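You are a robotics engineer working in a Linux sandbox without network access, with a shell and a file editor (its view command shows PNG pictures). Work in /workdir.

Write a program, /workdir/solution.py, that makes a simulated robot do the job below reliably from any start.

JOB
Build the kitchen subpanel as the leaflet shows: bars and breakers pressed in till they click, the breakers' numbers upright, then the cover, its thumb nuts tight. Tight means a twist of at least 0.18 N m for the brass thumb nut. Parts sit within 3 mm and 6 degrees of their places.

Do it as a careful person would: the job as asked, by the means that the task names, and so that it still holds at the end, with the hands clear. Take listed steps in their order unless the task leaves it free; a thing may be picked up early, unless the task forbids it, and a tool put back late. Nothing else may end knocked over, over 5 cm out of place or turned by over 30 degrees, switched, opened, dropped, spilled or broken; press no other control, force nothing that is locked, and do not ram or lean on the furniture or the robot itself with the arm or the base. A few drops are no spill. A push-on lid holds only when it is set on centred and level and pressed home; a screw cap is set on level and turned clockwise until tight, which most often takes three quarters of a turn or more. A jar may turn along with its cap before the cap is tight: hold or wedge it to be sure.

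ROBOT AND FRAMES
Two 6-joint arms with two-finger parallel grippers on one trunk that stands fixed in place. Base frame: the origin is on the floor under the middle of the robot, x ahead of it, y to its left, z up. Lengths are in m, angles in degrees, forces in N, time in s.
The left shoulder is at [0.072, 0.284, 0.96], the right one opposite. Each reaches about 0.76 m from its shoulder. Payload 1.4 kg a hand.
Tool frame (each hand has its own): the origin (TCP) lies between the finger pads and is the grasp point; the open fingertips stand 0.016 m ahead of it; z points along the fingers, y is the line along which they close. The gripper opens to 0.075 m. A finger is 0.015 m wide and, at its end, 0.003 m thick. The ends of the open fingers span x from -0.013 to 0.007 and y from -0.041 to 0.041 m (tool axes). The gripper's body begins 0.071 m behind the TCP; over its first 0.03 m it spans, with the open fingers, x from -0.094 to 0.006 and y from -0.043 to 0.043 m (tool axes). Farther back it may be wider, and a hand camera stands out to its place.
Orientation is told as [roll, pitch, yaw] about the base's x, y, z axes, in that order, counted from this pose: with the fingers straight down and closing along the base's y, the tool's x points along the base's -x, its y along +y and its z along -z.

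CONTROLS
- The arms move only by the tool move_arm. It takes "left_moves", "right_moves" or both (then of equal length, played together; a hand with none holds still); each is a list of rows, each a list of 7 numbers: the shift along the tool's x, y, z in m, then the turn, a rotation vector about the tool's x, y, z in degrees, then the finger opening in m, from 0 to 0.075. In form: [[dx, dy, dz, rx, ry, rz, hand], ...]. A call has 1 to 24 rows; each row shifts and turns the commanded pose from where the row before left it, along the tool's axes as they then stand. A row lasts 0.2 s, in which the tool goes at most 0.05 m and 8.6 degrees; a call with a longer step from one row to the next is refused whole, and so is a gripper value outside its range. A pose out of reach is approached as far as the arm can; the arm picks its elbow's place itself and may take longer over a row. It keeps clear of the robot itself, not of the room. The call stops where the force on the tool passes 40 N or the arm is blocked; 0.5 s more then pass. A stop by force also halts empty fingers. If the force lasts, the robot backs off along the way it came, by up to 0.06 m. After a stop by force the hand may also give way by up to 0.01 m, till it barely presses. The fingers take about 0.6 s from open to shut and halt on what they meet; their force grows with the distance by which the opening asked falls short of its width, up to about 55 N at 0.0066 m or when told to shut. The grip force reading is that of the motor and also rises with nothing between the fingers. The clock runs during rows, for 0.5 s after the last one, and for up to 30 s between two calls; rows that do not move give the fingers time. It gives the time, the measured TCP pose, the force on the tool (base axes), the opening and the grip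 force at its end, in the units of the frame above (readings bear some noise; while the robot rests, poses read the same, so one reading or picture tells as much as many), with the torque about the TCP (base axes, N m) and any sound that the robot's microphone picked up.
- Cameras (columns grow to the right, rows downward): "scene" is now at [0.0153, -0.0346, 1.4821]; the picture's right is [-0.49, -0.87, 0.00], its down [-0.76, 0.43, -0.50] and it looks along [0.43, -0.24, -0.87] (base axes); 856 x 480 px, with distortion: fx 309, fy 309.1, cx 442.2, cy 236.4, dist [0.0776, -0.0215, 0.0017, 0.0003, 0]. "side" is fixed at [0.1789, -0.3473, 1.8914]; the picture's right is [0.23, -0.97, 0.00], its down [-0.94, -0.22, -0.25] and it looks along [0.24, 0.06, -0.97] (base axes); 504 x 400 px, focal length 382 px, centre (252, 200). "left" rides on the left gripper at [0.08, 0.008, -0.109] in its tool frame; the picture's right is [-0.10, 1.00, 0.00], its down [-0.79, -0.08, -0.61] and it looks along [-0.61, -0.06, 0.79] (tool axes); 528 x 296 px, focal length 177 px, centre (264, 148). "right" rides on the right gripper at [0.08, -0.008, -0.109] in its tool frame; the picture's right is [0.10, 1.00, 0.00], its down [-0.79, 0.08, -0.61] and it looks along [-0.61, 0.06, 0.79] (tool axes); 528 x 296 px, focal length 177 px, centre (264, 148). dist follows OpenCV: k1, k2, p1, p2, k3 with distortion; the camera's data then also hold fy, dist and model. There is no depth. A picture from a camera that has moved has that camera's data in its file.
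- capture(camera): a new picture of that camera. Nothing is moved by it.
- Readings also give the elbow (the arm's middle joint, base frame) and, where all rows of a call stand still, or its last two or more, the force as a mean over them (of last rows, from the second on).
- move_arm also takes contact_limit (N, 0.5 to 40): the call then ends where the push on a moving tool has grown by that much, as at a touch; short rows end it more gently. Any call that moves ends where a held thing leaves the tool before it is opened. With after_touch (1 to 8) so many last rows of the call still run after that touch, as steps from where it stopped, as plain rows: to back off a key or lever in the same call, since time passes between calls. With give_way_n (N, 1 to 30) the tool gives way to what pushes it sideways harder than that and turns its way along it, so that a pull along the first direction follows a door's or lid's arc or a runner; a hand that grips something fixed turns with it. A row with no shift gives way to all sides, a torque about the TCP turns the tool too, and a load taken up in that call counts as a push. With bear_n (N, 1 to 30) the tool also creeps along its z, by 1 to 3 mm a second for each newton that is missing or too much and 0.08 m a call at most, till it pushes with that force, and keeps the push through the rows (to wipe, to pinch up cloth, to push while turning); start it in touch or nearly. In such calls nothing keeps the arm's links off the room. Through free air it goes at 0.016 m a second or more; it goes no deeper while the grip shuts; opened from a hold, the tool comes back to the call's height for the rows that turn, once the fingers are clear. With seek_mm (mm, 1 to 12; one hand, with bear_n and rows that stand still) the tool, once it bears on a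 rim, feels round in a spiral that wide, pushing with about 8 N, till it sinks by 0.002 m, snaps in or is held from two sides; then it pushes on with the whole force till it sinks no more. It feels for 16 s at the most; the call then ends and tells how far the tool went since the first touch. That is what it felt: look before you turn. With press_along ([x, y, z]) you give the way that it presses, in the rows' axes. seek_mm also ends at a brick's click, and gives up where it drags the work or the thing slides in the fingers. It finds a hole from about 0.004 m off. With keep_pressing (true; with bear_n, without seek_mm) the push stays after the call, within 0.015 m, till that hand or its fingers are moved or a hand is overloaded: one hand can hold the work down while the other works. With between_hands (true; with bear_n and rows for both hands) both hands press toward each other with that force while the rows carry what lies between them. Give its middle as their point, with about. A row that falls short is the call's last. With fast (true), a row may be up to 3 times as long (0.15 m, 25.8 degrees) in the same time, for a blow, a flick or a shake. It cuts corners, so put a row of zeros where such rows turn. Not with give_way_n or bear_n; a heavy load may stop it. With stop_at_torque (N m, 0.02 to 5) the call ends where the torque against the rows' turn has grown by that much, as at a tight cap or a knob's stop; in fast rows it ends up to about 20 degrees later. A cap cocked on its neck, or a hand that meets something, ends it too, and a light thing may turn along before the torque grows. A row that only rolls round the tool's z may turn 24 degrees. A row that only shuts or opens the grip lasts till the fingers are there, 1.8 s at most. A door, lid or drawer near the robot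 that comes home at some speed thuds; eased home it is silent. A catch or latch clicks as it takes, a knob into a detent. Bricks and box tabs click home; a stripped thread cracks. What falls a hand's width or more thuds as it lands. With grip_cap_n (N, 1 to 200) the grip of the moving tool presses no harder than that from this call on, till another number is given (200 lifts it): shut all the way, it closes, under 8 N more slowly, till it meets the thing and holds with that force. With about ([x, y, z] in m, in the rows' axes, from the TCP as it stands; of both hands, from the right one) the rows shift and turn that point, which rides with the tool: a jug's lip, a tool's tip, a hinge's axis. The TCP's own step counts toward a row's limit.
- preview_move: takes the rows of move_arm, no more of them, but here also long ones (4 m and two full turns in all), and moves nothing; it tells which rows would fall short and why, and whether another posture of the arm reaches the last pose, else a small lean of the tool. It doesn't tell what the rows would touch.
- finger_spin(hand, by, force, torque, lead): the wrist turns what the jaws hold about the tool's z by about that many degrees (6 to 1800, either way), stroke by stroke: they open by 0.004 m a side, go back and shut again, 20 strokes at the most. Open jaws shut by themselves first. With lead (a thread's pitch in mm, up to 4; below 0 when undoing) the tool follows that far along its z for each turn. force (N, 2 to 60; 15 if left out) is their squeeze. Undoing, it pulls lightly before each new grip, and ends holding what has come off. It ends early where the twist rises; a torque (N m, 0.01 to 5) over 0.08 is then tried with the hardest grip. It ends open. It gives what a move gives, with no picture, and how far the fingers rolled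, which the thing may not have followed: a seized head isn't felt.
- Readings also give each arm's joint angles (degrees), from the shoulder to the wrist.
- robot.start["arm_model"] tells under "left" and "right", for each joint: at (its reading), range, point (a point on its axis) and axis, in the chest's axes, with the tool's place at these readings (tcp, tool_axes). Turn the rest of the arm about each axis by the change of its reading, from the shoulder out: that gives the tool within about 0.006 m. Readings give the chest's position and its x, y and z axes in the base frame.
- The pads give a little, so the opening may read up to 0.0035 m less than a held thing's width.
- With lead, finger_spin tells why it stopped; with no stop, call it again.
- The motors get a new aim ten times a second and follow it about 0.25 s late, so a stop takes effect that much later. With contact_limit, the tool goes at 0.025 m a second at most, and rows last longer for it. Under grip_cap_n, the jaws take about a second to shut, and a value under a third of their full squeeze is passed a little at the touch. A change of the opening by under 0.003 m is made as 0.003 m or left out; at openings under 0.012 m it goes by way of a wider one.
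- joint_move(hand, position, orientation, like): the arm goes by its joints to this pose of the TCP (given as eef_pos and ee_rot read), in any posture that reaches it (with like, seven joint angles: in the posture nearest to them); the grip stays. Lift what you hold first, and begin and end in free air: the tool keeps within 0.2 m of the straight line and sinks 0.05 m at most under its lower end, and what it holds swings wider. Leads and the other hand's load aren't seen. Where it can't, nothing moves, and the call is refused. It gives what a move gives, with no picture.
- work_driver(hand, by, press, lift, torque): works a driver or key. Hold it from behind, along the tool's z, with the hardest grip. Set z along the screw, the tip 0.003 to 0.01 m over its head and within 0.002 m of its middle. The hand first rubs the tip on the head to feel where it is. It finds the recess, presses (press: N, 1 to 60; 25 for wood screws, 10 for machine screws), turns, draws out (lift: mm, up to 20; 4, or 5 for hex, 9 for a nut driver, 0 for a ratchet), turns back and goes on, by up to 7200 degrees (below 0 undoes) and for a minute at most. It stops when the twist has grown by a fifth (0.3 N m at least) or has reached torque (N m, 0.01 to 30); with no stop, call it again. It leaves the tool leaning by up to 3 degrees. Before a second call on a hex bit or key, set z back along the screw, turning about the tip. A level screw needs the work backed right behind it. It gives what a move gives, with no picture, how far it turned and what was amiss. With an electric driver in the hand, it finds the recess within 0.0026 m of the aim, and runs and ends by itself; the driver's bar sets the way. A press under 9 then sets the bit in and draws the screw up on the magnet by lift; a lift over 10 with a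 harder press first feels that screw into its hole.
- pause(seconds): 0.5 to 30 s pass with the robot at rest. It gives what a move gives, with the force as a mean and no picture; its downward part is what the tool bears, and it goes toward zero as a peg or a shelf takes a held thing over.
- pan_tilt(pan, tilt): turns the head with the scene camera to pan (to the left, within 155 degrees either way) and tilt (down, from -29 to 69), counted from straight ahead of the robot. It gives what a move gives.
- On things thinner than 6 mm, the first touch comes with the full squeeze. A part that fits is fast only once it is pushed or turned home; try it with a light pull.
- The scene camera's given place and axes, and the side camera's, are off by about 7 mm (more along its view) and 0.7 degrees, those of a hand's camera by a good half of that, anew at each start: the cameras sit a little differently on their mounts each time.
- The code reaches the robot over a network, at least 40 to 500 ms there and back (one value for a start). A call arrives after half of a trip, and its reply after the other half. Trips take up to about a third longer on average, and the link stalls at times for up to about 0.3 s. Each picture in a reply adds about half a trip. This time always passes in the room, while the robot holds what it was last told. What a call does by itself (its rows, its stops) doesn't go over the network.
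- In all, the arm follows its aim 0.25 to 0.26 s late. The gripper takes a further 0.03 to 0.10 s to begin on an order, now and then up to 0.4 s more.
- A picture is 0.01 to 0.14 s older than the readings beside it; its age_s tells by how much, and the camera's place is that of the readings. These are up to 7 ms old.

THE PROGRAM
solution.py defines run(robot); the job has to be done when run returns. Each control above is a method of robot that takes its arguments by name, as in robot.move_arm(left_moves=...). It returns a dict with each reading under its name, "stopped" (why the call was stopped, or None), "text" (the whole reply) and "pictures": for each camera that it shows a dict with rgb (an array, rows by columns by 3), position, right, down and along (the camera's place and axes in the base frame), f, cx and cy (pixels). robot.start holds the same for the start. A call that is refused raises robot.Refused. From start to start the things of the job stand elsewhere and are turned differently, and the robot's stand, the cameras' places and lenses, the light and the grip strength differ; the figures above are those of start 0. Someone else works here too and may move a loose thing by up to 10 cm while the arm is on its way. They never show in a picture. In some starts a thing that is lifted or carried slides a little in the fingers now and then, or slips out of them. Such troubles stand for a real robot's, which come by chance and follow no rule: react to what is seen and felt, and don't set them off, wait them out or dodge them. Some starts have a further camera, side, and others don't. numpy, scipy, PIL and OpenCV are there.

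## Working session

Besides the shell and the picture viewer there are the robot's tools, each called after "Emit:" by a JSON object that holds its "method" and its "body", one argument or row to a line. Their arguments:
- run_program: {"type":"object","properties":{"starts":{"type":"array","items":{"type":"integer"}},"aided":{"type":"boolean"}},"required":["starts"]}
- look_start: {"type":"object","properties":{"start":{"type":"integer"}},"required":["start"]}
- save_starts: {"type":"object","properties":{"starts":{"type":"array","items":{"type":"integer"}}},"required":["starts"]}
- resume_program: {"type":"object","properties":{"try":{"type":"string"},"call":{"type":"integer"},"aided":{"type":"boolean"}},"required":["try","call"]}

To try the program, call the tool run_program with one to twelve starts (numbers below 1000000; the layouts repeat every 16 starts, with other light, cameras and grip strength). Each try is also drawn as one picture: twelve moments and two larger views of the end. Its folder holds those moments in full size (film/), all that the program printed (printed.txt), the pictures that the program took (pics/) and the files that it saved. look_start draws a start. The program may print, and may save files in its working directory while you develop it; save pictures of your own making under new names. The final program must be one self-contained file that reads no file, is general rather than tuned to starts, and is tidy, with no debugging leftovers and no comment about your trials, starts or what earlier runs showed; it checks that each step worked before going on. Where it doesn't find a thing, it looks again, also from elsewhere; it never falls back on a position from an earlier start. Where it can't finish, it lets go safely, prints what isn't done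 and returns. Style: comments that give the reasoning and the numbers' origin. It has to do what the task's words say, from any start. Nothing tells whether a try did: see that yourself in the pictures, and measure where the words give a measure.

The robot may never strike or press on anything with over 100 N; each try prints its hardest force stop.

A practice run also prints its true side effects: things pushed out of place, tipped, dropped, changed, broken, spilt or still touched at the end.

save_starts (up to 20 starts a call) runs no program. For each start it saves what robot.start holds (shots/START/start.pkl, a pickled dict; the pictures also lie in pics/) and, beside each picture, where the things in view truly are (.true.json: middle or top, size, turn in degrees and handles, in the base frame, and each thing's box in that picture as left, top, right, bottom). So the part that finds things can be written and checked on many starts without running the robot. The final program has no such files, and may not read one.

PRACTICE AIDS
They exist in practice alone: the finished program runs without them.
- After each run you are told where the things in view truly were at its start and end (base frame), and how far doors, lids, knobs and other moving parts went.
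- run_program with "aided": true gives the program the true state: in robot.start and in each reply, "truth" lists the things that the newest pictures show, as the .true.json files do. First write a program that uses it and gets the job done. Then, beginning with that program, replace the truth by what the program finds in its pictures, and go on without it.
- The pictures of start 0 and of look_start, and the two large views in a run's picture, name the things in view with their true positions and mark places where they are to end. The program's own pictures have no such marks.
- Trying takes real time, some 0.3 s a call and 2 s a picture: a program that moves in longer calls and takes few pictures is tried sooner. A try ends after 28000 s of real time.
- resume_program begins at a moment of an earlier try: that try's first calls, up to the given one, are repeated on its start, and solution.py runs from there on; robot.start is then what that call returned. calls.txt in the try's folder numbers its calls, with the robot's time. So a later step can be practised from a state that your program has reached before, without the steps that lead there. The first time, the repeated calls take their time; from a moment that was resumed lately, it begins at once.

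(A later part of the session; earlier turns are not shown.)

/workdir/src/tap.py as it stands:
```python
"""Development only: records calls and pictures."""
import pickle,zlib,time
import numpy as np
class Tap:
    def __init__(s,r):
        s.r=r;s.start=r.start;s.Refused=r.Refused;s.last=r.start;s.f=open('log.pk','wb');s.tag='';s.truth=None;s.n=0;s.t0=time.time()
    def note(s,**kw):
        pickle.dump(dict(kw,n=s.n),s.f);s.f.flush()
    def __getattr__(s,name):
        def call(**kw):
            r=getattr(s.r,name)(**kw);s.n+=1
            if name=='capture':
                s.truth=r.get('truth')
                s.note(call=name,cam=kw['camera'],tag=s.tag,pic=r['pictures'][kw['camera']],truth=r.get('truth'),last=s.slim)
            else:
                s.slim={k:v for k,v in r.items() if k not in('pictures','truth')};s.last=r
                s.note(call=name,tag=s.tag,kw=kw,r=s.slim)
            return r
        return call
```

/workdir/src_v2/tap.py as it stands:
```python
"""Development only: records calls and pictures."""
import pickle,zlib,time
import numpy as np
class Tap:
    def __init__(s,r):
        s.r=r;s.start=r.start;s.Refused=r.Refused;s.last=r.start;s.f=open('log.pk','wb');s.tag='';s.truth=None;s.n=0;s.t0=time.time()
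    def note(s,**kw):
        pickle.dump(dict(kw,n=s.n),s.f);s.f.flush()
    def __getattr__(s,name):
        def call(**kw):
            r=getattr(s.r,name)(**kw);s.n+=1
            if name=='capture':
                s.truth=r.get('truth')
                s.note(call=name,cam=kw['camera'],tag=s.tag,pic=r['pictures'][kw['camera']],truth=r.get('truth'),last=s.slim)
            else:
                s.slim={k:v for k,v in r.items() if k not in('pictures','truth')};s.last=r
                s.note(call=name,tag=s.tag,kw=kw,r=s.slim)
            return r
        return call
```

```bash
cd /workdir && ls && wc -l src/*.py && cat sol_main.py && cat cfg.json
```

```text
__pycache__
ba0.py
boxfits.pkl
boxfits2.pkl
boxfits3.pkl
brkviews.pkl
cfg.json
data
dev.py
fingers.pkl
fitbox.py
fitbrk.py
h1.npy
h2.npy
mkdata.py
mkheld.py
mm.py
mont.py
mounts.pkl
nn.py
o1
o2
pics
pl.py
runs
shots
sol_main.py
sol_nut.py
sol_press.py
solution.py
src
src_v1
src_v2
start0
t1.py
t2.py
t3.py
t_kin.py
tdet.py
theld.py
tplan.py
tpress.py
tr.py
tri.pkl
up.py
v
vdet.py
zoom.py
   223 src/arm.py
    43 src/cam.py
   138 src/cell.py
   150 src/colours.py
    49 src/devlog.py
   149 src/edges.py
    69 src/explore.py
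    71 src/grips.py
    58 src/hand.py
   115 src/kin.py
    64 src/lab.py
    48 src/parts.py
   134 src/plan.py
   126 src/room.py
   201 src/search.py
   126 src/shapes.py
    19 src/tap.py
   335 src/work.py
  2118 total
import sys,os,pickle,traceback
os.environ['OPENBLAS_NUM_THREADS']='1'
sys.path[:0]=['/workdir/src','/workdir']
from work import *
from tap import Tap
import json
def run(robot):
    cv2.setNumThreads(1)
    cfg=json.load(open('/workdir/cfg.json'))
    D.robot=robot=Tap(robot)
    if robot.start['t']>0: C=restore(robot,*cfg['resume'])
    else:
        C=Cell(robot);begin(C)
        note('missing',[t.name for t in C.things if t.T is None])
    try:
        for k in cfg['seats']:
            name,S=LEAFLET[k]
            if any(t.home and np.linalg.norm((t.T-C.box@S)[:3,3])<.005 for t in C.things): continue
            if not install(C,name,C.box@S):
                note(k,name,'FAILED',loud=True)
                if cfg.get('stop',1): break
    except Exception: note(traceback.format_exc()[-600:],loud=True)
    save(C,'end')
{"seats":[12]}
```

```bash
cd /workdir && cat src/kin.py src/cam.py src/shapes.py
```

```text
import functools

import numpy as np
import cv2
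import scipy.linalg
from scipy.spatial.transform import Rotation

rad = np.radians


def rot(axis, angle):
    """Rotation matrix (or a stack of them) about axis 0, 1 or 2."""
    angle = np.asarray(angle, float)
    R = np.zeros(angle.shape + (3, 3))
    i, j = (axis + 1) % 3, (axis + 2) % 3
    R[..., axis, axis] = 1
    R[..., i, i] = R[..., j, j] = np.cos(angle)
    R[..., j, i] = np.sin(angle)
    R[..., i, j] = -np.sin(angle)
    return R


def pose(p=(0, 0, 0), R=None):
    p = np.asarray(p, float)
    R = np.eye(3) if R is None else np.asarray(R, float)
    T = np.zeros(np.broadcast_shapes(p.shape[:-1], R.shape[:-2]) + (4, 4))
    T[..., :3, :3], T[..., :3, 3], T[..., 3, 3] = R, p, 1
    return T


def inv(T):
    Rt = np.swapaxes(T[..., :3, :3], -1, -2)
    return pose(-(Rt @ T[..., :3, 3:])[..., 0], Rt)


def apply(T, P):
    return np.asarray(P) @ np.swapaxes(T[..., :3, :3], -1, -2) + (T[:3, 3] if T.ndim == 2 else T[..., None, :3, 3])


def expm(v):
    return cv2.Rodrigues(np.asarray(v, float))[0]


def logm(R):
    return Rotation.from_matrix(R).as_rotvec()


def twist(v):
    return pose(v[:3], expm(v[3:6]))


DOWN = np.diag([-1.0, 1.0, -1.0])
BASE = {"left": np.array([0.06, 0.3, 0.96]), "right": np.array([0.06, -0.3, 0.96])}
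SHOULDER, UPPER, FORE, WRIST, HAND, CRANK = 0.02, 0.264, (0.245, 0.06), 0.074, 0.1663, 0.044
AXES = (2, 1, 1, 1, 0, 2)
LOW = rad([-148, -88, -88, -178, -88, -118])
HIGH = rad([148, 118, 85, -2, 88, 118])


def chain(hand, a):
    """Frames of the six joints and of the tool."""
    a = np.asarray(a, float)
    T, out = np.eye(4), []
    for k, p in enumerate([BASE[hand], (SHOULDER, 0, 0), (0, 0, UPPER), (FORE[0], 0, FORE[1]), (0, 0, -WRIST), (0, 0, 0)]):
        T = T @ pose(p, rot(AXES[k], a[..., k]))
        out.append(T)
    return out + [T @ pose((-CRANK, 0, -HAND), DOWN)]


def forward(hand, a):
    return chain(hand, a)[-1]


def jacobian(hand, a, point=(0, 0, 0)):
    """The shift of a point (tool frame) and the turn, in the base's axes, per radian of each joint."""
    frames = chain(hand, a)
    tip = (frames[-1][..., :3, :3] @ np.asarray(point, float)[..., None])[..., 0] + frames[-1][..., :3, 3]
    return np.stack([np.concatenate([np.cross(F[..., :3, k], tip - F[..., :3, 3]), F[..., :3, k]], -1) for F, k in zip(frames, AXES)], -1)


def offset(A, B, point=(0, 0, 0)):
    """The shift of a point and the turn, in the base's axes, from pose A to pose B."""
    return np.r_[apply(B, point) - apply(A, point), logm(B[:3, :3] @ A[:3, :3].T)]


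def inverse(hand, T):
    """Joint angles for tool poses, and the reach left over in m (below 0: out of reach)."""
    R = T[..., :3, :3] @ DOWN
    W = T[..., :3, 3] + R @ np.array([CRANK, 0, HAND]) - BASE[hand]
    a1 = np.arctan2(W[..., 1], W[..., 0])
    M = rot(2, -a1) @ R
    a5 = -np.arcsin(np.clip(M[..., 1, 2], -1, 1))
    phi = np.arctan2(M[..., 0, 2], M[..., 2, 2])
    a6 = np.arctan2(M[..., 1, 0], M[..., 1, 1])
    r = np.hypot(W[..., 0], W[..., 1]) - SHOULDER + WRIST * np.sin(phi)
    z = W[..., 2] + WRIST * np.cos(phi)
    fore, d = np.hypot(*FORE), np.hypot(r, z)
    bend = np.arccos(np.clip((d * d - UPPER ** 2 - fore ** 2) / (2 * UPPER * fore), -1, 1))
    a2 = np.arctan2(r, z) - np.arctan2(fore * np.sin(bend), UPPER + fore * np.cos(bend))
    a3 = bend - np.arctan2(*FORE)
    return np.stack([a1, a2, a3, phi - a2 - a3, a5, a6], -1), UPPER + fore - d


def tool_pose(reply, hand):
    R = Rotation.from_euler("xyz", reply[hand + "_ee_rot"], degrees=True).as_matrix() @ DOWN
    return pose(reply[hand + "_eef_pos"], R)


def reading(reply, hand):
    """The joint angles in a reply. Angles come rounded to 0.1 degree and the place to 0.1 mm, so all are weighed together."""
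    q, s = reply[hand + "_joint angles"], 1 if hand == "right" else -1
    q = rad([s * q[0], q[1], q[3] - 90, q[4] - 90, -s * (q[5] - 90), -s * q[6]])
    weights = np.repeat([rad(0.1) / 0.0001, 1], 3)
    J = jacobian(hand, q) * weights[:, None]
    return q + np.linalg.solve(J.T @ J + np.eye(6), J.T @ (offset(forward(hand, q), tool_pose(reply, hand)) * weights))
from kin import *


class Camera:
    """A new picture from the named camera, with its lens and its pose T (camera to base)."""

    def __init__(self, robot, name):
        picture = robot.capture(camera=name)["pictures"][name]
        self.name, self.rgb = name, picture["rgb"]
        u, _, v = np.linalg.svd(np.c_[picture["right"], picture["down"], picture["along"]])
        self.T = pose(picture["position"], u @ v)
        self.f = np.array([picture["f"], picture.get("fy", picture["f"])], float)
        self.c = np.array([picture["cx"], picture["cy"]], float) - 0.5
        self.dist = np.array(picture.get("dist", np.zeros(5)), float)
        self.h, self.w = self.rgb.shape[:2]
        self.image = self.rgb.astype(np.float32)
        self.hidden, self.bench = np.zeros((self.h, self.w), np.float32), None

    def pixels(self, Q):
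        """Pixels of points given in the camera's own frame."""
        z = np.maximum(Q[..., 2], 1e-3)
        x, y = Q[..., 0] / z, Q[..., 1] / z
        if self.dist.any():
            k1, k2, p1, p2, k3 = self.dist.tolist()
            r2 = np.minimum(x * x + y * y, 3.5)
            g = 1 + r2 * (k1 + r2 * (k2 + r2 * k3))
            x, y = x * g + 2 * p1 * x * y + p2 * (r2 + 2 * x * x), y * g + 2 * p2 * x * y + p1 * (r2 + 2 * y * y)
        return np.stack([x * float(self.f[0]) + float(self.c[0]), y * float(self.f[1]) + float(self.c[1])], -1)

    def project(self, P):
        return self.pixels(apply(inv(self.T), P))

    def rays(self, uv):
        """Directions in the base frame through pixels."""
        uv = np.asarray(uv, float)
        xy = (uv - self.c) / self.f
        if self.dist.any():
            xy = cv2.undistortPoints(xy.reshape(-1, 1, 2), np.eye(3), self.dist).reshape(uv.shape)
        return np.concatenate([xy, np.ones(uv.shape[:-1] + (1,))], -1) @ self.T[:3, :3].T

    def on_plane(self, uv, z):
        d = self.rays(uv)
        return self.T[:3, 3] + d * ((z - self.T[2, 3]) / np.minimum(d[..., 2], -1e-3))[..., None]
from cam import *

# Each paint's colour (RGB) on a top face and on a side face: medians over many pictures, scaled to one bench colour.
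PAINT = dict(bench=((128, 107, 84), (70, 58, 45)), steel=((161, 159, 159), (82, 80, 79)), floor=((91, 90, 90), (45, 45, 45)),
             black=((82, 78, 77), (32, 29, 28)), body=((90, 86, 84), (38, 34, 30)), hole=((50, 45, 38), (25, 22, 20)),
             red=((192, 82, 76), (84, 30, 24)), blue=((88, 120, 176), (36, 46, 68)), green=((104, 154, 106), (38, 59, 35)),
             white=((220, 213, 207), (99, 92, 84)), tin=((198, 194, 192), (105, 96, 87)), brass=((190, 151, 74), (74, 51, 21)),
             copper=((193, 115, 72), (58, 24, 11)), yellow=((227, 183, 58), (100, 80, 25)), nut=((190, 151, 74), (74, 51, 21)))
PAINTS = list(PAINT)
COLOURS = np.array(list(PAINT.values()), float)


def lit(paint, up):
    """The colour of a paint on faces whose normals point upward by so much."""
    return COLOURS[paint, 1] + (COLOURS[paint, 0] - COLOURS[paint, 1]) * np.maximum(up, 0)[:, None]


def block(paint, x, y, z, axis=-1):
    """A box by its spans in mm (one number: that far either way); with axis, the cylinder inside it."""
    spans = np.array([(-s, s) if np.isscalar(s) else sorted(s) for s in (x, y, z)]) / 1000
    return spans[:, 0], spans[:, 1], PAINTS.index(paint), axis


def disc(paint, x, y, r, z):
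    return block(paint, (x - r, x + r), (y - r, y + r), z, 2)


def frame(paint, x, y, z, width):
    """Four blocks that make a rim with these outer spans."""
    (x0, x1), (y0, y1) = [(-s, s) if np.isscalar(s) else sorted(s) for s in (x, y)]
    return [block(paint, (x0, x0 + width), (y0, y1), z), block(paint, (x1 - width, x1), (y0, y1), z),
            block(paint, (x0 + width, x1 - width), (y0, y0 + width), z),
            block(paint, (x0 + width, x1 - width), (y1 - width, y1), z)]


class Shape:
    """A rigid thing made of blocks, with points along the edges that a camera can see."""

    def __init__(self, blocks, step=0.003):
        self.lo, self.hi, self.paint, self.axis = (np.array(v) for v in zip(*blocks))
        self.low, self.high = self.lo.min(0), self.hi.max(0)
        points, tangents, across, owner = [], [], [], []
        for n, (lo, hi, _, axis) in enumerate(blocks):
            for k in range(3) if axis < 0 else [axis]:
                i, j = (k + 1) % 3, (k + 2) % 3
                I, J, K = np.eye(3)[[i, j, k]]
                if axis < 0:
                    count = int((hi[k] - lo[k]) / step + 0.25)
                    rows = [(a * I + b * J + (lo[k] + (hi[k] - lo[k]) * (m + 0.5) / count) * K, K, I)
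                            for m in range(count) for a in (lo[i], hi[i]) for b in (lo[j], hi[j])]
                else:
                    r, mid = (hi[i] - lo[i]) / 2, (lo + hi) / 2 * (1 - K)
                    turns = np.linspace(0, 2 * np.pi, max(8, int(2 * np.pi * r / step)), endpoint=False)
                    rows = [(mid + r * (np.cos(a) * I + np.sin(a) * J) + h * K, np.cos(a) * J - np.sin(a) * I, K)
                            for a in turns for h in ([lo[k], hi[k]] if hi[k] - lo[k] > 0.0012 else [hi[k]])]
                for p, t, u in rows:
                    points.append(p), tangents.append(t), across.append(u), owner.append(n)
        P, D, U = np.array(points), np.array(tangents), np.array(across)
        # An edge is real where the four quadrants around it are neither all filled nor one flat face of one paint.
        V = np.cross(D, U)
        q = np.array([self.paint_at(P + 4e-5 * (a * U + b * V)) for a, b in ((1, 1), (1, -1), (-1, -1), (-1, 1))])
        flat = ((q[0] == q[1]) & (q[2] == q[3])) | ((q[0] == q[3]) & (q[1] == q[2]))
        keep = ~flat & (q < 0).any(0)
        keep &= np.isin(np.arange(len(P)), np.unique(np.c_[P * 2000, np.abs(D) * 9].round(), axis=0, return_index=True)[1])
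        self.points, self.tangents, self.owner = P[keep], D[keep], np.array(owner)[keep]

    def paint_at(self, P):
        out = np.full(len(P), -1)
        for lo, hi, paint, axis in zip(self.lo, self.hi, self.paint, self.axis):
            u = np.abs(2 * P - lo - hi) / (hi - lo)
            inside = (u < 1).all(1)
            if axis >= 0:
                inside &= (u * u).sum(1) - u[:, axis] ** 2 < 1
            out[inside] = paint
        return out

    def edges(self, eye):
        """Edge points with their directions, and the outlines of upright cylinders as seen from eye."""
        P, D, owner = [self.points], [self.tangents], [self.owner]
        for n in np.nonzero((self.axis == 2) & (self.hi[:, 2] - self.lo[:, 2] > 0.004))[0]:
            lo, hi = self.lo[n], self.hi[n]
            mid, r = (lo + hi) / 2, (hi[0] - lo[0]) / 2
            d = eye[:2] - mid[:2]
            half = np.arccos(min(1.0, r / np.linalg.norm(d)))
            for a in np.arctan2(d[1], d[0]) + np.array([-half, half]):
                z = np.arange(lo[2] + 0.002, hi[2] - 0.001, 0.002)
                P.append(np.c_[np.tile(mid[:2] + r * np.array([np.cos(a), np.sin(a)]), (len(z), 1)), z])
                D.append(np.tile([0.0, 0, 1], (len(z), 1))), owner.append(np.full(len(z), n))
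        return np.concatenate(P), np.concatenate(D), np.concatenate(owner)

    def cast(self, origin, rays):
        """Per ray: the distance to the first block, its paint and the normal there."""
        dist, paint, normal = np.full(len(rays), np.inf), np.full(len(rays), -1), np.zeros(rays.shape)
        w = 1 / np.where(np.abs(rays) < 1e-9, 1e-9, rays)
        a, b = (self.low - origin) * w, (self.high - origin) * w
        near = np.nonzero(np.maximum(np.minimum(a, b).max(1), 0) < np.maximum(a, b).min(1))[0]
        if not len(near):
            return dist, paint, normal
        d, w = rays[near], w[near]
        a, b = (self.lo - origin)[:, None] * w, (self.hi - origin)[:, None] * w
        enter, leave = np.minimum(a, b), np.maximum(a, b)
        for n in np.nonzero(self.axis >= 0)[0]:
            ij = [k for k in range(3) if k != self.axis[n]]
            o, r = (origin - (self.lo[n] + self.hi[n]) / 2)[ij], (self.hi[n] - self.lo[n])[ij[0]] / 2
            A, B = (d[:, ij] ** 2).sum(1) + 1e-12, d[:, ij] @ o
            root = B * B - A * (o @ o - r * r)
            s = np.where(root > 0, np.sqrt(np.abs(root)), -1.0)
            enter[n][:, ij], leave[n][:, ij] = ((-B - s) / A)[:, None], ((-B + s) / A)[:, None]
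        t = np.maximum(np.maximum(enter[..., 0], enter[..., 1]), enter[..., 2])
        t[(t > np.minimum(np.minimum(leave[..., 0], leave[..., 1]), leave[..., 2])) | (t < 0)] = np.inf
        first, rows = t.argmin(0), np.arange(len(near))
        face = enter[first, rows].argmax(1)
        dist[near], paint[near] = t[first, rows], self.paint[first]
        normal[near, face] = -np.sign(d[rows, face])
        return dist, paint, normal


def cast(origin, rays, things, bench):
    """Casts rays into (shape, pose) pairs on the bench: distance, paint, upward part of the normal, index of the thing."""
    dist = np.where(rays[:, 2] < 0, (bench - 0.002 - origin[2]) / np.minimum(rays[:, 2], -1e-9), 9.0)
    paint, up, which = np.zeros(len(rays), int), np.ones(len(rays)), np.full(len(rays), -1)
    for k, (shape, T) in enumerate(things):
        t, p, n = shape.cast((origin - T[:3, 3]) @ T[:3, :3], rays @ T[:3, :3])
        hit = t < dist
        dist[hit], paint[hit], up[hit], which[hit] = t[hit], p[hit], n[hit] @ T[2, :3], k
    return dist, paint, up, which
```

```bash
cd /workdir && cat src/edges.py src/hand.py src/parts.py
```

```text
from shapes import *


def sample(image, uv):
    """Bilinear samples of an image at pixel positions."""
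    flat = np.asarray(uv, np.float32).reshape(-1, 2)
    padded = np.zeros(((len(flat) // 1024 + 1) * 1024, 2), np.float32)
    padded[:len(flat)] = flat
    out = cv2.remap(image, padded.reshape(-1, 1024, 2), None, cv2.INTER_LINEAR, borderMode=cv2.BORDER_REPLICATE)
    return out.reshape(len(padded), -1)[:len(flat)].reshape(uv.shape[:-1] + image.shape[2:])


class Edges:
    """The visible edge points of some of the things in a picture, and how they move with the poses."""

    def __init__(self, cam, things, tracked, bench):
        eye, found = cam.T[:3, 3], []
        for k in tracked:
            shape, T = things[k]
            P, D, owner = shape.edges(apply(inv(T), eye))
            found.append((P, apply(T, P), D @ T[:3, :3].T, np.full(len(P), k), owner))
        P, X, D, which, owner = (np.concatenate(v) for v in zip(*found))
        Q = apply(inv(cam.T), X)
        uv = cam.pixels(Q)
        t = cam.project(X + 0.001 * D) - uv
        length = np.linalg.norm(t, axis=1) + 1e-9
        ok = (Q[:, 2] > 0.03) & (uv > 3).all(1) & (uv < (cam.w - 4, cam.h - 4)).all(1)
        ok &= length > 0.3 * 0.001 * cam.f[0] / np.maximum(Q[:, 2], 0.03)
        ok[ok] = sample(cam.hidden, uv[ok]) == 0
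        rays = X[ok] - eye
        reach = np.linalg.norm(rays, axis=1)
        ok[ok] = cast(eye, rays / reach[:, None], things, bench)[0] > reach - 0.0008
        self.cam, self.things = cam, things
        self.P, self.Q, self.uv, self.which, self.owner = P[ok], Q[ok], uv[ok], which[ok], owner[ok]
        self.tangent = t[ok] / length[ok, None]
        self.normal = self.tangent[:, ::-1] * (-1, 1)
        self.count = len(self.uv)
        if self.count:
            sides, paints = [], []
            for s in (-0.6, 0.6):
                _, paint, up, _ = cast(eye, cam.rays(self.uv + s * self.normal), things, bench)
                sides.append(lit(paint, up)), paints.append(paint)
            self.paints, self.sides = np.array(paints).T, np.stack(sides, 1)
            # Light changes a face's brightness by a third or so, its hue hardly: trust the hue part of a contrast more.
            contrast = sides[1] - sides[0]
            grey = contrast.mean(1, keepdims=True)
            doubt = 0.3 * np.hypot(sides[0].mean(1), sides[1].mean(1))[:, None]
            trust = grey ** 2 / (grey ** 2 + doubt ** 2)
            expected = 2.5 * (contrast - grey) + grey * trust
            size = np.linalg.norm(expected, axis=1, keepdims=True) + 1e-6
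            self.expected, self.sure = expected / size, (size ** 2 / (size ** 2 + 15 ** 2))[:, 0]
            self.sure[(self.paints == PAINTS.index("nut")).any(1)] = 0

    def slopes(self, moved):
        """Pixels across each edge per twist: six columns for the camera, then six for each moved thing."""
        g = np.stack([((self.cam.pixels(self.Q + 1e-5 * e) - self.uv) * self.normal).sum(1) / 1e-5 for e in np.eye(3)], 1)
        columns = [-g, -np.cross(self.Q, g)]
        for k in moved:
            h = g @ (self.cam.T[:3, :3].T @ self.things[k][1][:3, :3]) * (self.which == k)[:, None]
            columns += [h, np.cross(self.P, h)]
        return np.concatenate(columns, 1)

    def responses(self, reach):
        """How much the picture looks like each edge at half-pixel steps across it."""
        s = np.arange(-2 * reach - 2, 2 * reach + 3) / 2
        at = self.uv[:, None] + s[:, None] * self.normal[:, None]
        lines = [sample(self.cam.image, at + k * self.tangent[:, None]) for k in (-1.2, 0, 1.2)]
        profile = sum(lines) / 3
        g = (profile[:, 3:-1] - profile[:, 1:-3]) * 0.6 + (profile[:, 4:] - profile[:, :-4]) * 0.2
        lengthwise = np.linalg.norm((lines[2] - lines[0])[:, 2:-2], axis=2) / 2.4
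        g = 2 * g - g.mean(2, keepdims=True)
        size = np.linalg.norm(g, axis=2)
        signed = np.maximum((g * self.expected[:, None]).sum(2), 0)
        strength = self.sure[:, None] * signed + (1 - self.sure[:, None]) * 0.7 * size
        strength *= size ** 2 / (size ** 2 + 3 * lengthwise ** 2 + 1)
        outside = (at < 0).any(2) | (at > (self.cam.w - 1, self.cam.h - 1)).any(2) | (sample(self.cam.hidden, at) > 0)
        strength[outside[:, 2:-2]] = 0
        return strength

    def peaks(self, reach):
        """Per edge: the offset (pixels) of the best nearby response, and a weight from 0 to 1 for its clearness."""
        r = self.responses(reach + 1)
        mid = r[:, 1:-1]
        s = (np.arange(mid.shape[1]) - (mid.shape[1] - 1) / 2) / 2
        score = np.where((mid >= r[:, :-2]) & (mid > r[:, 2:]), mid / (mid + 12) * np.exp(-0.5 * (s / (0.6 * reach)) ** 2), 0)
        k, rows = score.argmax(1), np.arange(self.count)
        a, b, c = r[rows, k], r[rows, k + 1], r[rows, k + 2]
        offset = s[k] + 0.25 * (a - c) / np.minimum(a - 2 * b + c, -1e-6)
        good = score[rows, k] > 0
        return np.where(good, offset, 0), good * b * b / (b * b + 8 ** 2)


def search(table, slopes, mean, root, rng):
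    """The twist mean + root @ z, z standard normal, that puts the edges on the best responses."""
    table = table / (table + 10)
    peak = np.maximum(table - cv2.blur(table, (13, 1)), 0)
    gain = 1 / np.sqrt(len(table)) * 6
    A, b, rows = (2 * slopes @ root).T.astype(np.float32), 2 * slopes @ mean + (table.shape[1] - 1) / 2, np.arange(len(table))
    pixels = np.sqrt((A ** 2).mean(1)) / 2 + 1e-6
    # Directions that move the edges alike are mixed, so that the steps stay even in the picture.
    spread, axes = np.linalg.eigh(A @ A.T / 4 / len(table))
    z = np.r_[np.zeros((1, len(pixels))), rng.normal(size=(3000, len(pixels)))]
    for blur in (3.0, 2.2, 1.6, 1.2, 0.8, 0.6, 0.4):
        smooth = np.pad(cv2.GaussianBlur(peak, (0, 1), blur * 1.5) * (1 + blur), ((0, 0), (1, 1)))
        cells = np.clip(z.astype(np.float32) @ A + (b + 1.5).astype(np.float32), 0, smooth.shape[1] - 1).astype(np.int32)
        score = gain * smooth.ravel()[cells + rows * smooth.shape[1]].sum(1) - 0.5 * (z * z).sum(1)
        best = z[np.argsort(-score)[:60]]
        steps = rng.normal(size=(1200, len(pixels))) * np.minimum(0.4 * blur / np.sqrt(np.abs(spread) + 1e-9), 0.3) @ axes.T
        z = np.r_[best, np.tile(best, (20, 1)) + steps]
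    return mean + root @ best[0]


class Fit:
    """Moves the camera and the moved things (indices) till the tracked things' edges lie on the picture's.

    root: the prior's spread; the twists of camera and things are root @ z with z standard normal."""

    def __init__(self, cam, things, tracked, moved, root, bench, wide=True):
        rng = np.random.default_rng(0)
        start, self.things = (cam.T, list(things)), list(things)
        self.x, self.count, self.share = np.zeros(len(root)), 0, np.zeros(len(things))
        self.spread = root @ root.T
        for stage, reach in enumerate(([None, None] if wide else [3]) + [2, 2, 1.5]):
            e = Edges(cam, self.things, tracked, bench)
            if e.count < 8:
                break
            J = e.slopes(moved)
            if reach is None:
                some = rng.permutation(e.count)[:500]
                width = int(np.clip(3 * np.percentile(np.linalg.norm(J @ root, axis=1), 80), 3, 30))
                if stage == 1 and np.abs(J @ self.x).max() < 4:
                    continue
                self.x = self.x + search(e.responses(width)[some].astype(np.float32), J[some], -self.x, root, rng)
            else:
                offset, clear = e.peaks(reach)
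                A, b, x = J @ root, offset + J @ self.x, self.x
                for scale in (0.5 * reach, 0.35 * reach, 0.3 * reach):
                    miss = b - J @ x
                    w = clear / (1 + (miss / scale) ** 2) ** 2
                    # Neighbouring points share their errors: count each as good to one pixel only.
                    H = A.T @ (A * w[:, None]) + np.eye(A.shape[1])
                    x = root @ np.linalg.solve(H, A.T @ (w * b))
                self.x, self.spread, self.count, self.edges = x, root @ np.linalg.solve(H, root.T), e.count, e
                self.miss, self.weight = b - J @ x, w
                hit = clear * (np.abs(self.miss) < 1)
                self.share = np.bincount(e.which, hit, len(things)) / np.maximum(np.bincount(e.which, minlength=len(things)), 1)
            cam.T = start[0] @ twist(self.x[:6])
            for n, k in enumerate(moved):
                self.things[k] = (things[k][0], things[k][1] @ twist(self.x[6 * n + 6:6 * n + 12]))
from edges import *

# A finger from tip to root: z, its x span and its thickness (tool axes, m), measured in pictures of the gripper.
FINGER = np.array([(16, -6, 5.5, 2.6), (5, -15.5, 6, 4.4), (-10, -29, 6, 7.8), (-25, -42, 6, 12.8), (-45, -62, 6, 22),
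                   (-58, -80, 6, 29), (-72, -94, 6, 29)]) / 1000
# A finger's outline as its own camera sees it: up the inner edge, over the tip, down the outer edge (x, y from the pad, z).
OUTLINE = np.array([(-42.2, 1.8, -25), (-28.7, 0.8, -10), (-15.4, 0, 5), (-5.8, 0, 15), (4.4, 0.2, 16), (5.5, 2.5, 15.5),
                    (5.6, 4.3, 6), (4.6, 7.3, -8), (5.8, 12.6, -25)]) / 1000


def mount(hand):
    """The hand camera's nominal pose in the tool frame."""
    s = 1 if hand == "right" else -1
    u, _, v = np.linalg.svd([[0.0975 * s, -0.787, -0.6093], [0.9952, 0.077 * s, 0.0597 * s], [0, -0.612, 0.7908]])
    return pose((0.08, -0.008 * s, -0.109), u @ v)


def hide_gripper(cam, to_tool, width):
    """Marks the pixels that the gripper covers in its own camera's picture."""
    mask, back = np.zeros((cam.h, cam.w), np.uint8), inv(to_tool)
    solids = [[(x, y, z) for x in (-0.094, 0.006) for y in (-0.045, 0.045) for z in (-0.068, -0.1)],
              [(x, y, z) for x in (-0.094, 0.006) for y in (-width / 2 - 0.029, 0.047 - width / 2) for z in (-0.058, -0.072)]]
    for side in (-1, 1):
        rings = [[(x, side * (width / 2 + y), z) for x in (x0, x1) for y in (0, thick)] for z, x0, x1, thick in FINGER]
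        solids += [a + b for a, b in zip(rings, rings[1:])]
    for corners in solids:
        cv2.fillConvexPoly(mask, cv2.convexHull(cam.pixels(apply(back, corners)).round().astype(np.int32)), 1)
    mask[235:] = 1
    cam.hidden = cv2.dilate(mask, np.ones((5, 5), np.uint8)).astype(np.float32)


def true_mount(hand, cams, width):
    """The camera's true pose in the tool frame. The fingers are what stays put and dark over its pictures."""
    grey = np.sort([cam.rgb.mean(2, dtype=np.float32) for cam in cams], 0)[len(cams) // 2:].mean(0)
    along = np.array([np.linspace(a, b, 11) for a, b in zip(OUTLINE, OUTLINE[1:])]) + (0, width / 2, 0)
    P, ahead = along[:, 1::2].reshape(-1, 3), along[:, 2::2].reshape(-1, 3)
    P, tangent = np.r_[P, P * (1, -1, 1)], np.r_[ahead - P, (P - ahead) * (1, -1, 1)] * 0.01
    nominal, x, spread = mount(hand), np.zeros(6), np.array([0.004] * 3 + [0.003] * 3)

    def pixels(points, x):
        return cams[0].pixels(apply(inv(nominal @ twist(x)), points))

    normal = (pixels(P + tangent, x) - pixels(P, x))[:, ::-1] * (1, -1)
    normal /= np.linalg.norm(normal, axis=1, keepdims=True)
    # First the best of all shifts up to 13 mm, on a blurred picture; then least squares on the sharp one.
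    shifts = np.stack(np.meshgrid(*[np.arange(-9, 10) * 0.0015] * 3), -1).reshape(-1, 1, 3)
    uv, soft = cams[0].pixels(apply(inv(nominal), P) - shifts), cv2.GaussianBlur(np.log(grey + 20), (0, 0), 1.2)
    x[:3] = shifts[np.tanh(3 * (sample(soft, uv + 1.5 * normal) - sample(soft, uv - 1.5 * normal))).sum(1).argmax(), 0]
    for reach in (3, 2, 2, 2):
        uv, s = pixels(P, x), np.arange(-reach, reach + 0.1, 0.25)
        at = uv[:, None] + s[:, None] * normal[:, None]
        rise = sample(grey, at + 0.7 * normal[:, None]) - sample(grey, at - 0.7 * normal[:, None])
        top = np.maximum(rise - 0.5 * rise.max(1, keepdims=True), 0)
        miss = (top * s).sum(1) / (top.sum(1) + 1e-9)
        w = np.clip(rise.max(1) / 20, 0, 1) ** 2 / (0.5 ** 2 + miss ** 2)
        J = np.array([((pixels(P, x + 1e-5 * e) - uv) * normal).sum(1) / 1e-5 for e in np.eye(6)]).T
        x += np.linalg.solve(J.T @ (J * w[:, None]) + np.diag(spread ** -2), J.T @ (w * miss) - x / spread ** 2)
    return nominal @ twist(x)
from hand import *

# The box, measured in close pictures (mm). Its frame: middle of its foot, x away from the robot, y to the left.
PITCH, TRAY_FLOOR, POCKET_FLOOR, RIM = 25.4, 14, 24, 62
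STUDS = [(x, y) for x in (82, -82) for y in (132, -132)]
POCKETS = [(68, 0, 50), (-68, 58, 35), (-68, -58, 35)]  # middle, and half the length of its bar


def box_blocks():
    blocks = frame("steel", 100, 150, (0, RIM), 3)
    blocks += [block("floor", 97, 147, (0, 3)), block("black", 43, 131.6, (3, TRAY_FLOOR))]
    blocks += frame("black", 43, 131.6, (TRAY_FLOOR, 17.5), 4.4) + frame("black", 43, 131.6, (17.5, 20.3), 0.6)
    for x, y in STUDS:
        sx, sy = np.sign(x), np.sign(y)
        blocks += [block("steel", (67 * sx, 97 * sx), (117 * sy, 147 * sy), (RIM - 2, RIM)), disc("tin", x, y, 2.8, (RIM, 78))]
    for x, y, half in POCKETS:
        xs, ys = (x - 10.8, x + 10.8), (y - half - 4, y + half + 4)
        blocks += [block("black", xs, ys, (3, POCKET_FLOOR))]
        blocks += frame("black", xs, ys, (POCKET_FLOOR, 24.6), 3.3) + frame("black", xs, ys, (24.6, 27.5), 0.6)
    blocks += [block("copper", (3.8, 24.2), 125.4, (TRAY_FLOOR, TRAY_FLOOR + 0.3))]
    return blocks + [block("copper", 22.5, (y - 0.8, y + 0.8), (TRAY_FLOOR, 26.7)) for y in (np.arange(10) - 4.5) * PITCH]


BOX = Shape(box_blocks(), 0.004)


def breaker_blocks(paint, poles):
    """A breaker in its own frame: middle of its foot, x from the toggle towards the number."""
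    half, toggle = poles * PITCH / 2 - 0.4, 5.3 + (poles - 1) * PITCH / 2
    return [block("body", 38, half, (0, 44.3)), block(paint, 20, half, (44.3, 60.3)),
            block("black", (-12.8, -5.6), toggle, (60.3, 68.3))] + [
        disc("brass", -29, (k - (poles - 1) / 2) * PITCH, 3.5, (44.3, 44.8)) for k in range(poles)]


def bar_blocks(paint, half):
    return [block("black", 7, half, (0, 7)), block(paint, 7, half, (7, 23))]


def cover_blocks():
    blocks = [block("steel", (22.3 * s, 100 * s), 150, (0, 2)) for s in (-1, 1)]
    blocks += [block("steel", 22.3, (128.7 * s, 150 * s), (0, 2)) for s in (-1, 1)]
    blocks += [block("body", (34.5 * s, 45.5 * s), 24.5, (2, 19.5)) for s in (-1, 1)]
    blocks += [block("yellow", (58, 88), 55, (2, 2.1)), block("white", (-88, -58), 55, (2, 2.1))]
    return blocks + [disc("bench", x, y, 3.8, (2, 2.1)) for x, y in STUDS]


def nut_blocks():
    return [disc("nut", 0, 0, 8, (0, 4.5)), disc("nut", 0, 0, 13, (4.5, 15)), disc("hole", 0, 0, 2.7, (15, 15.1))]
```

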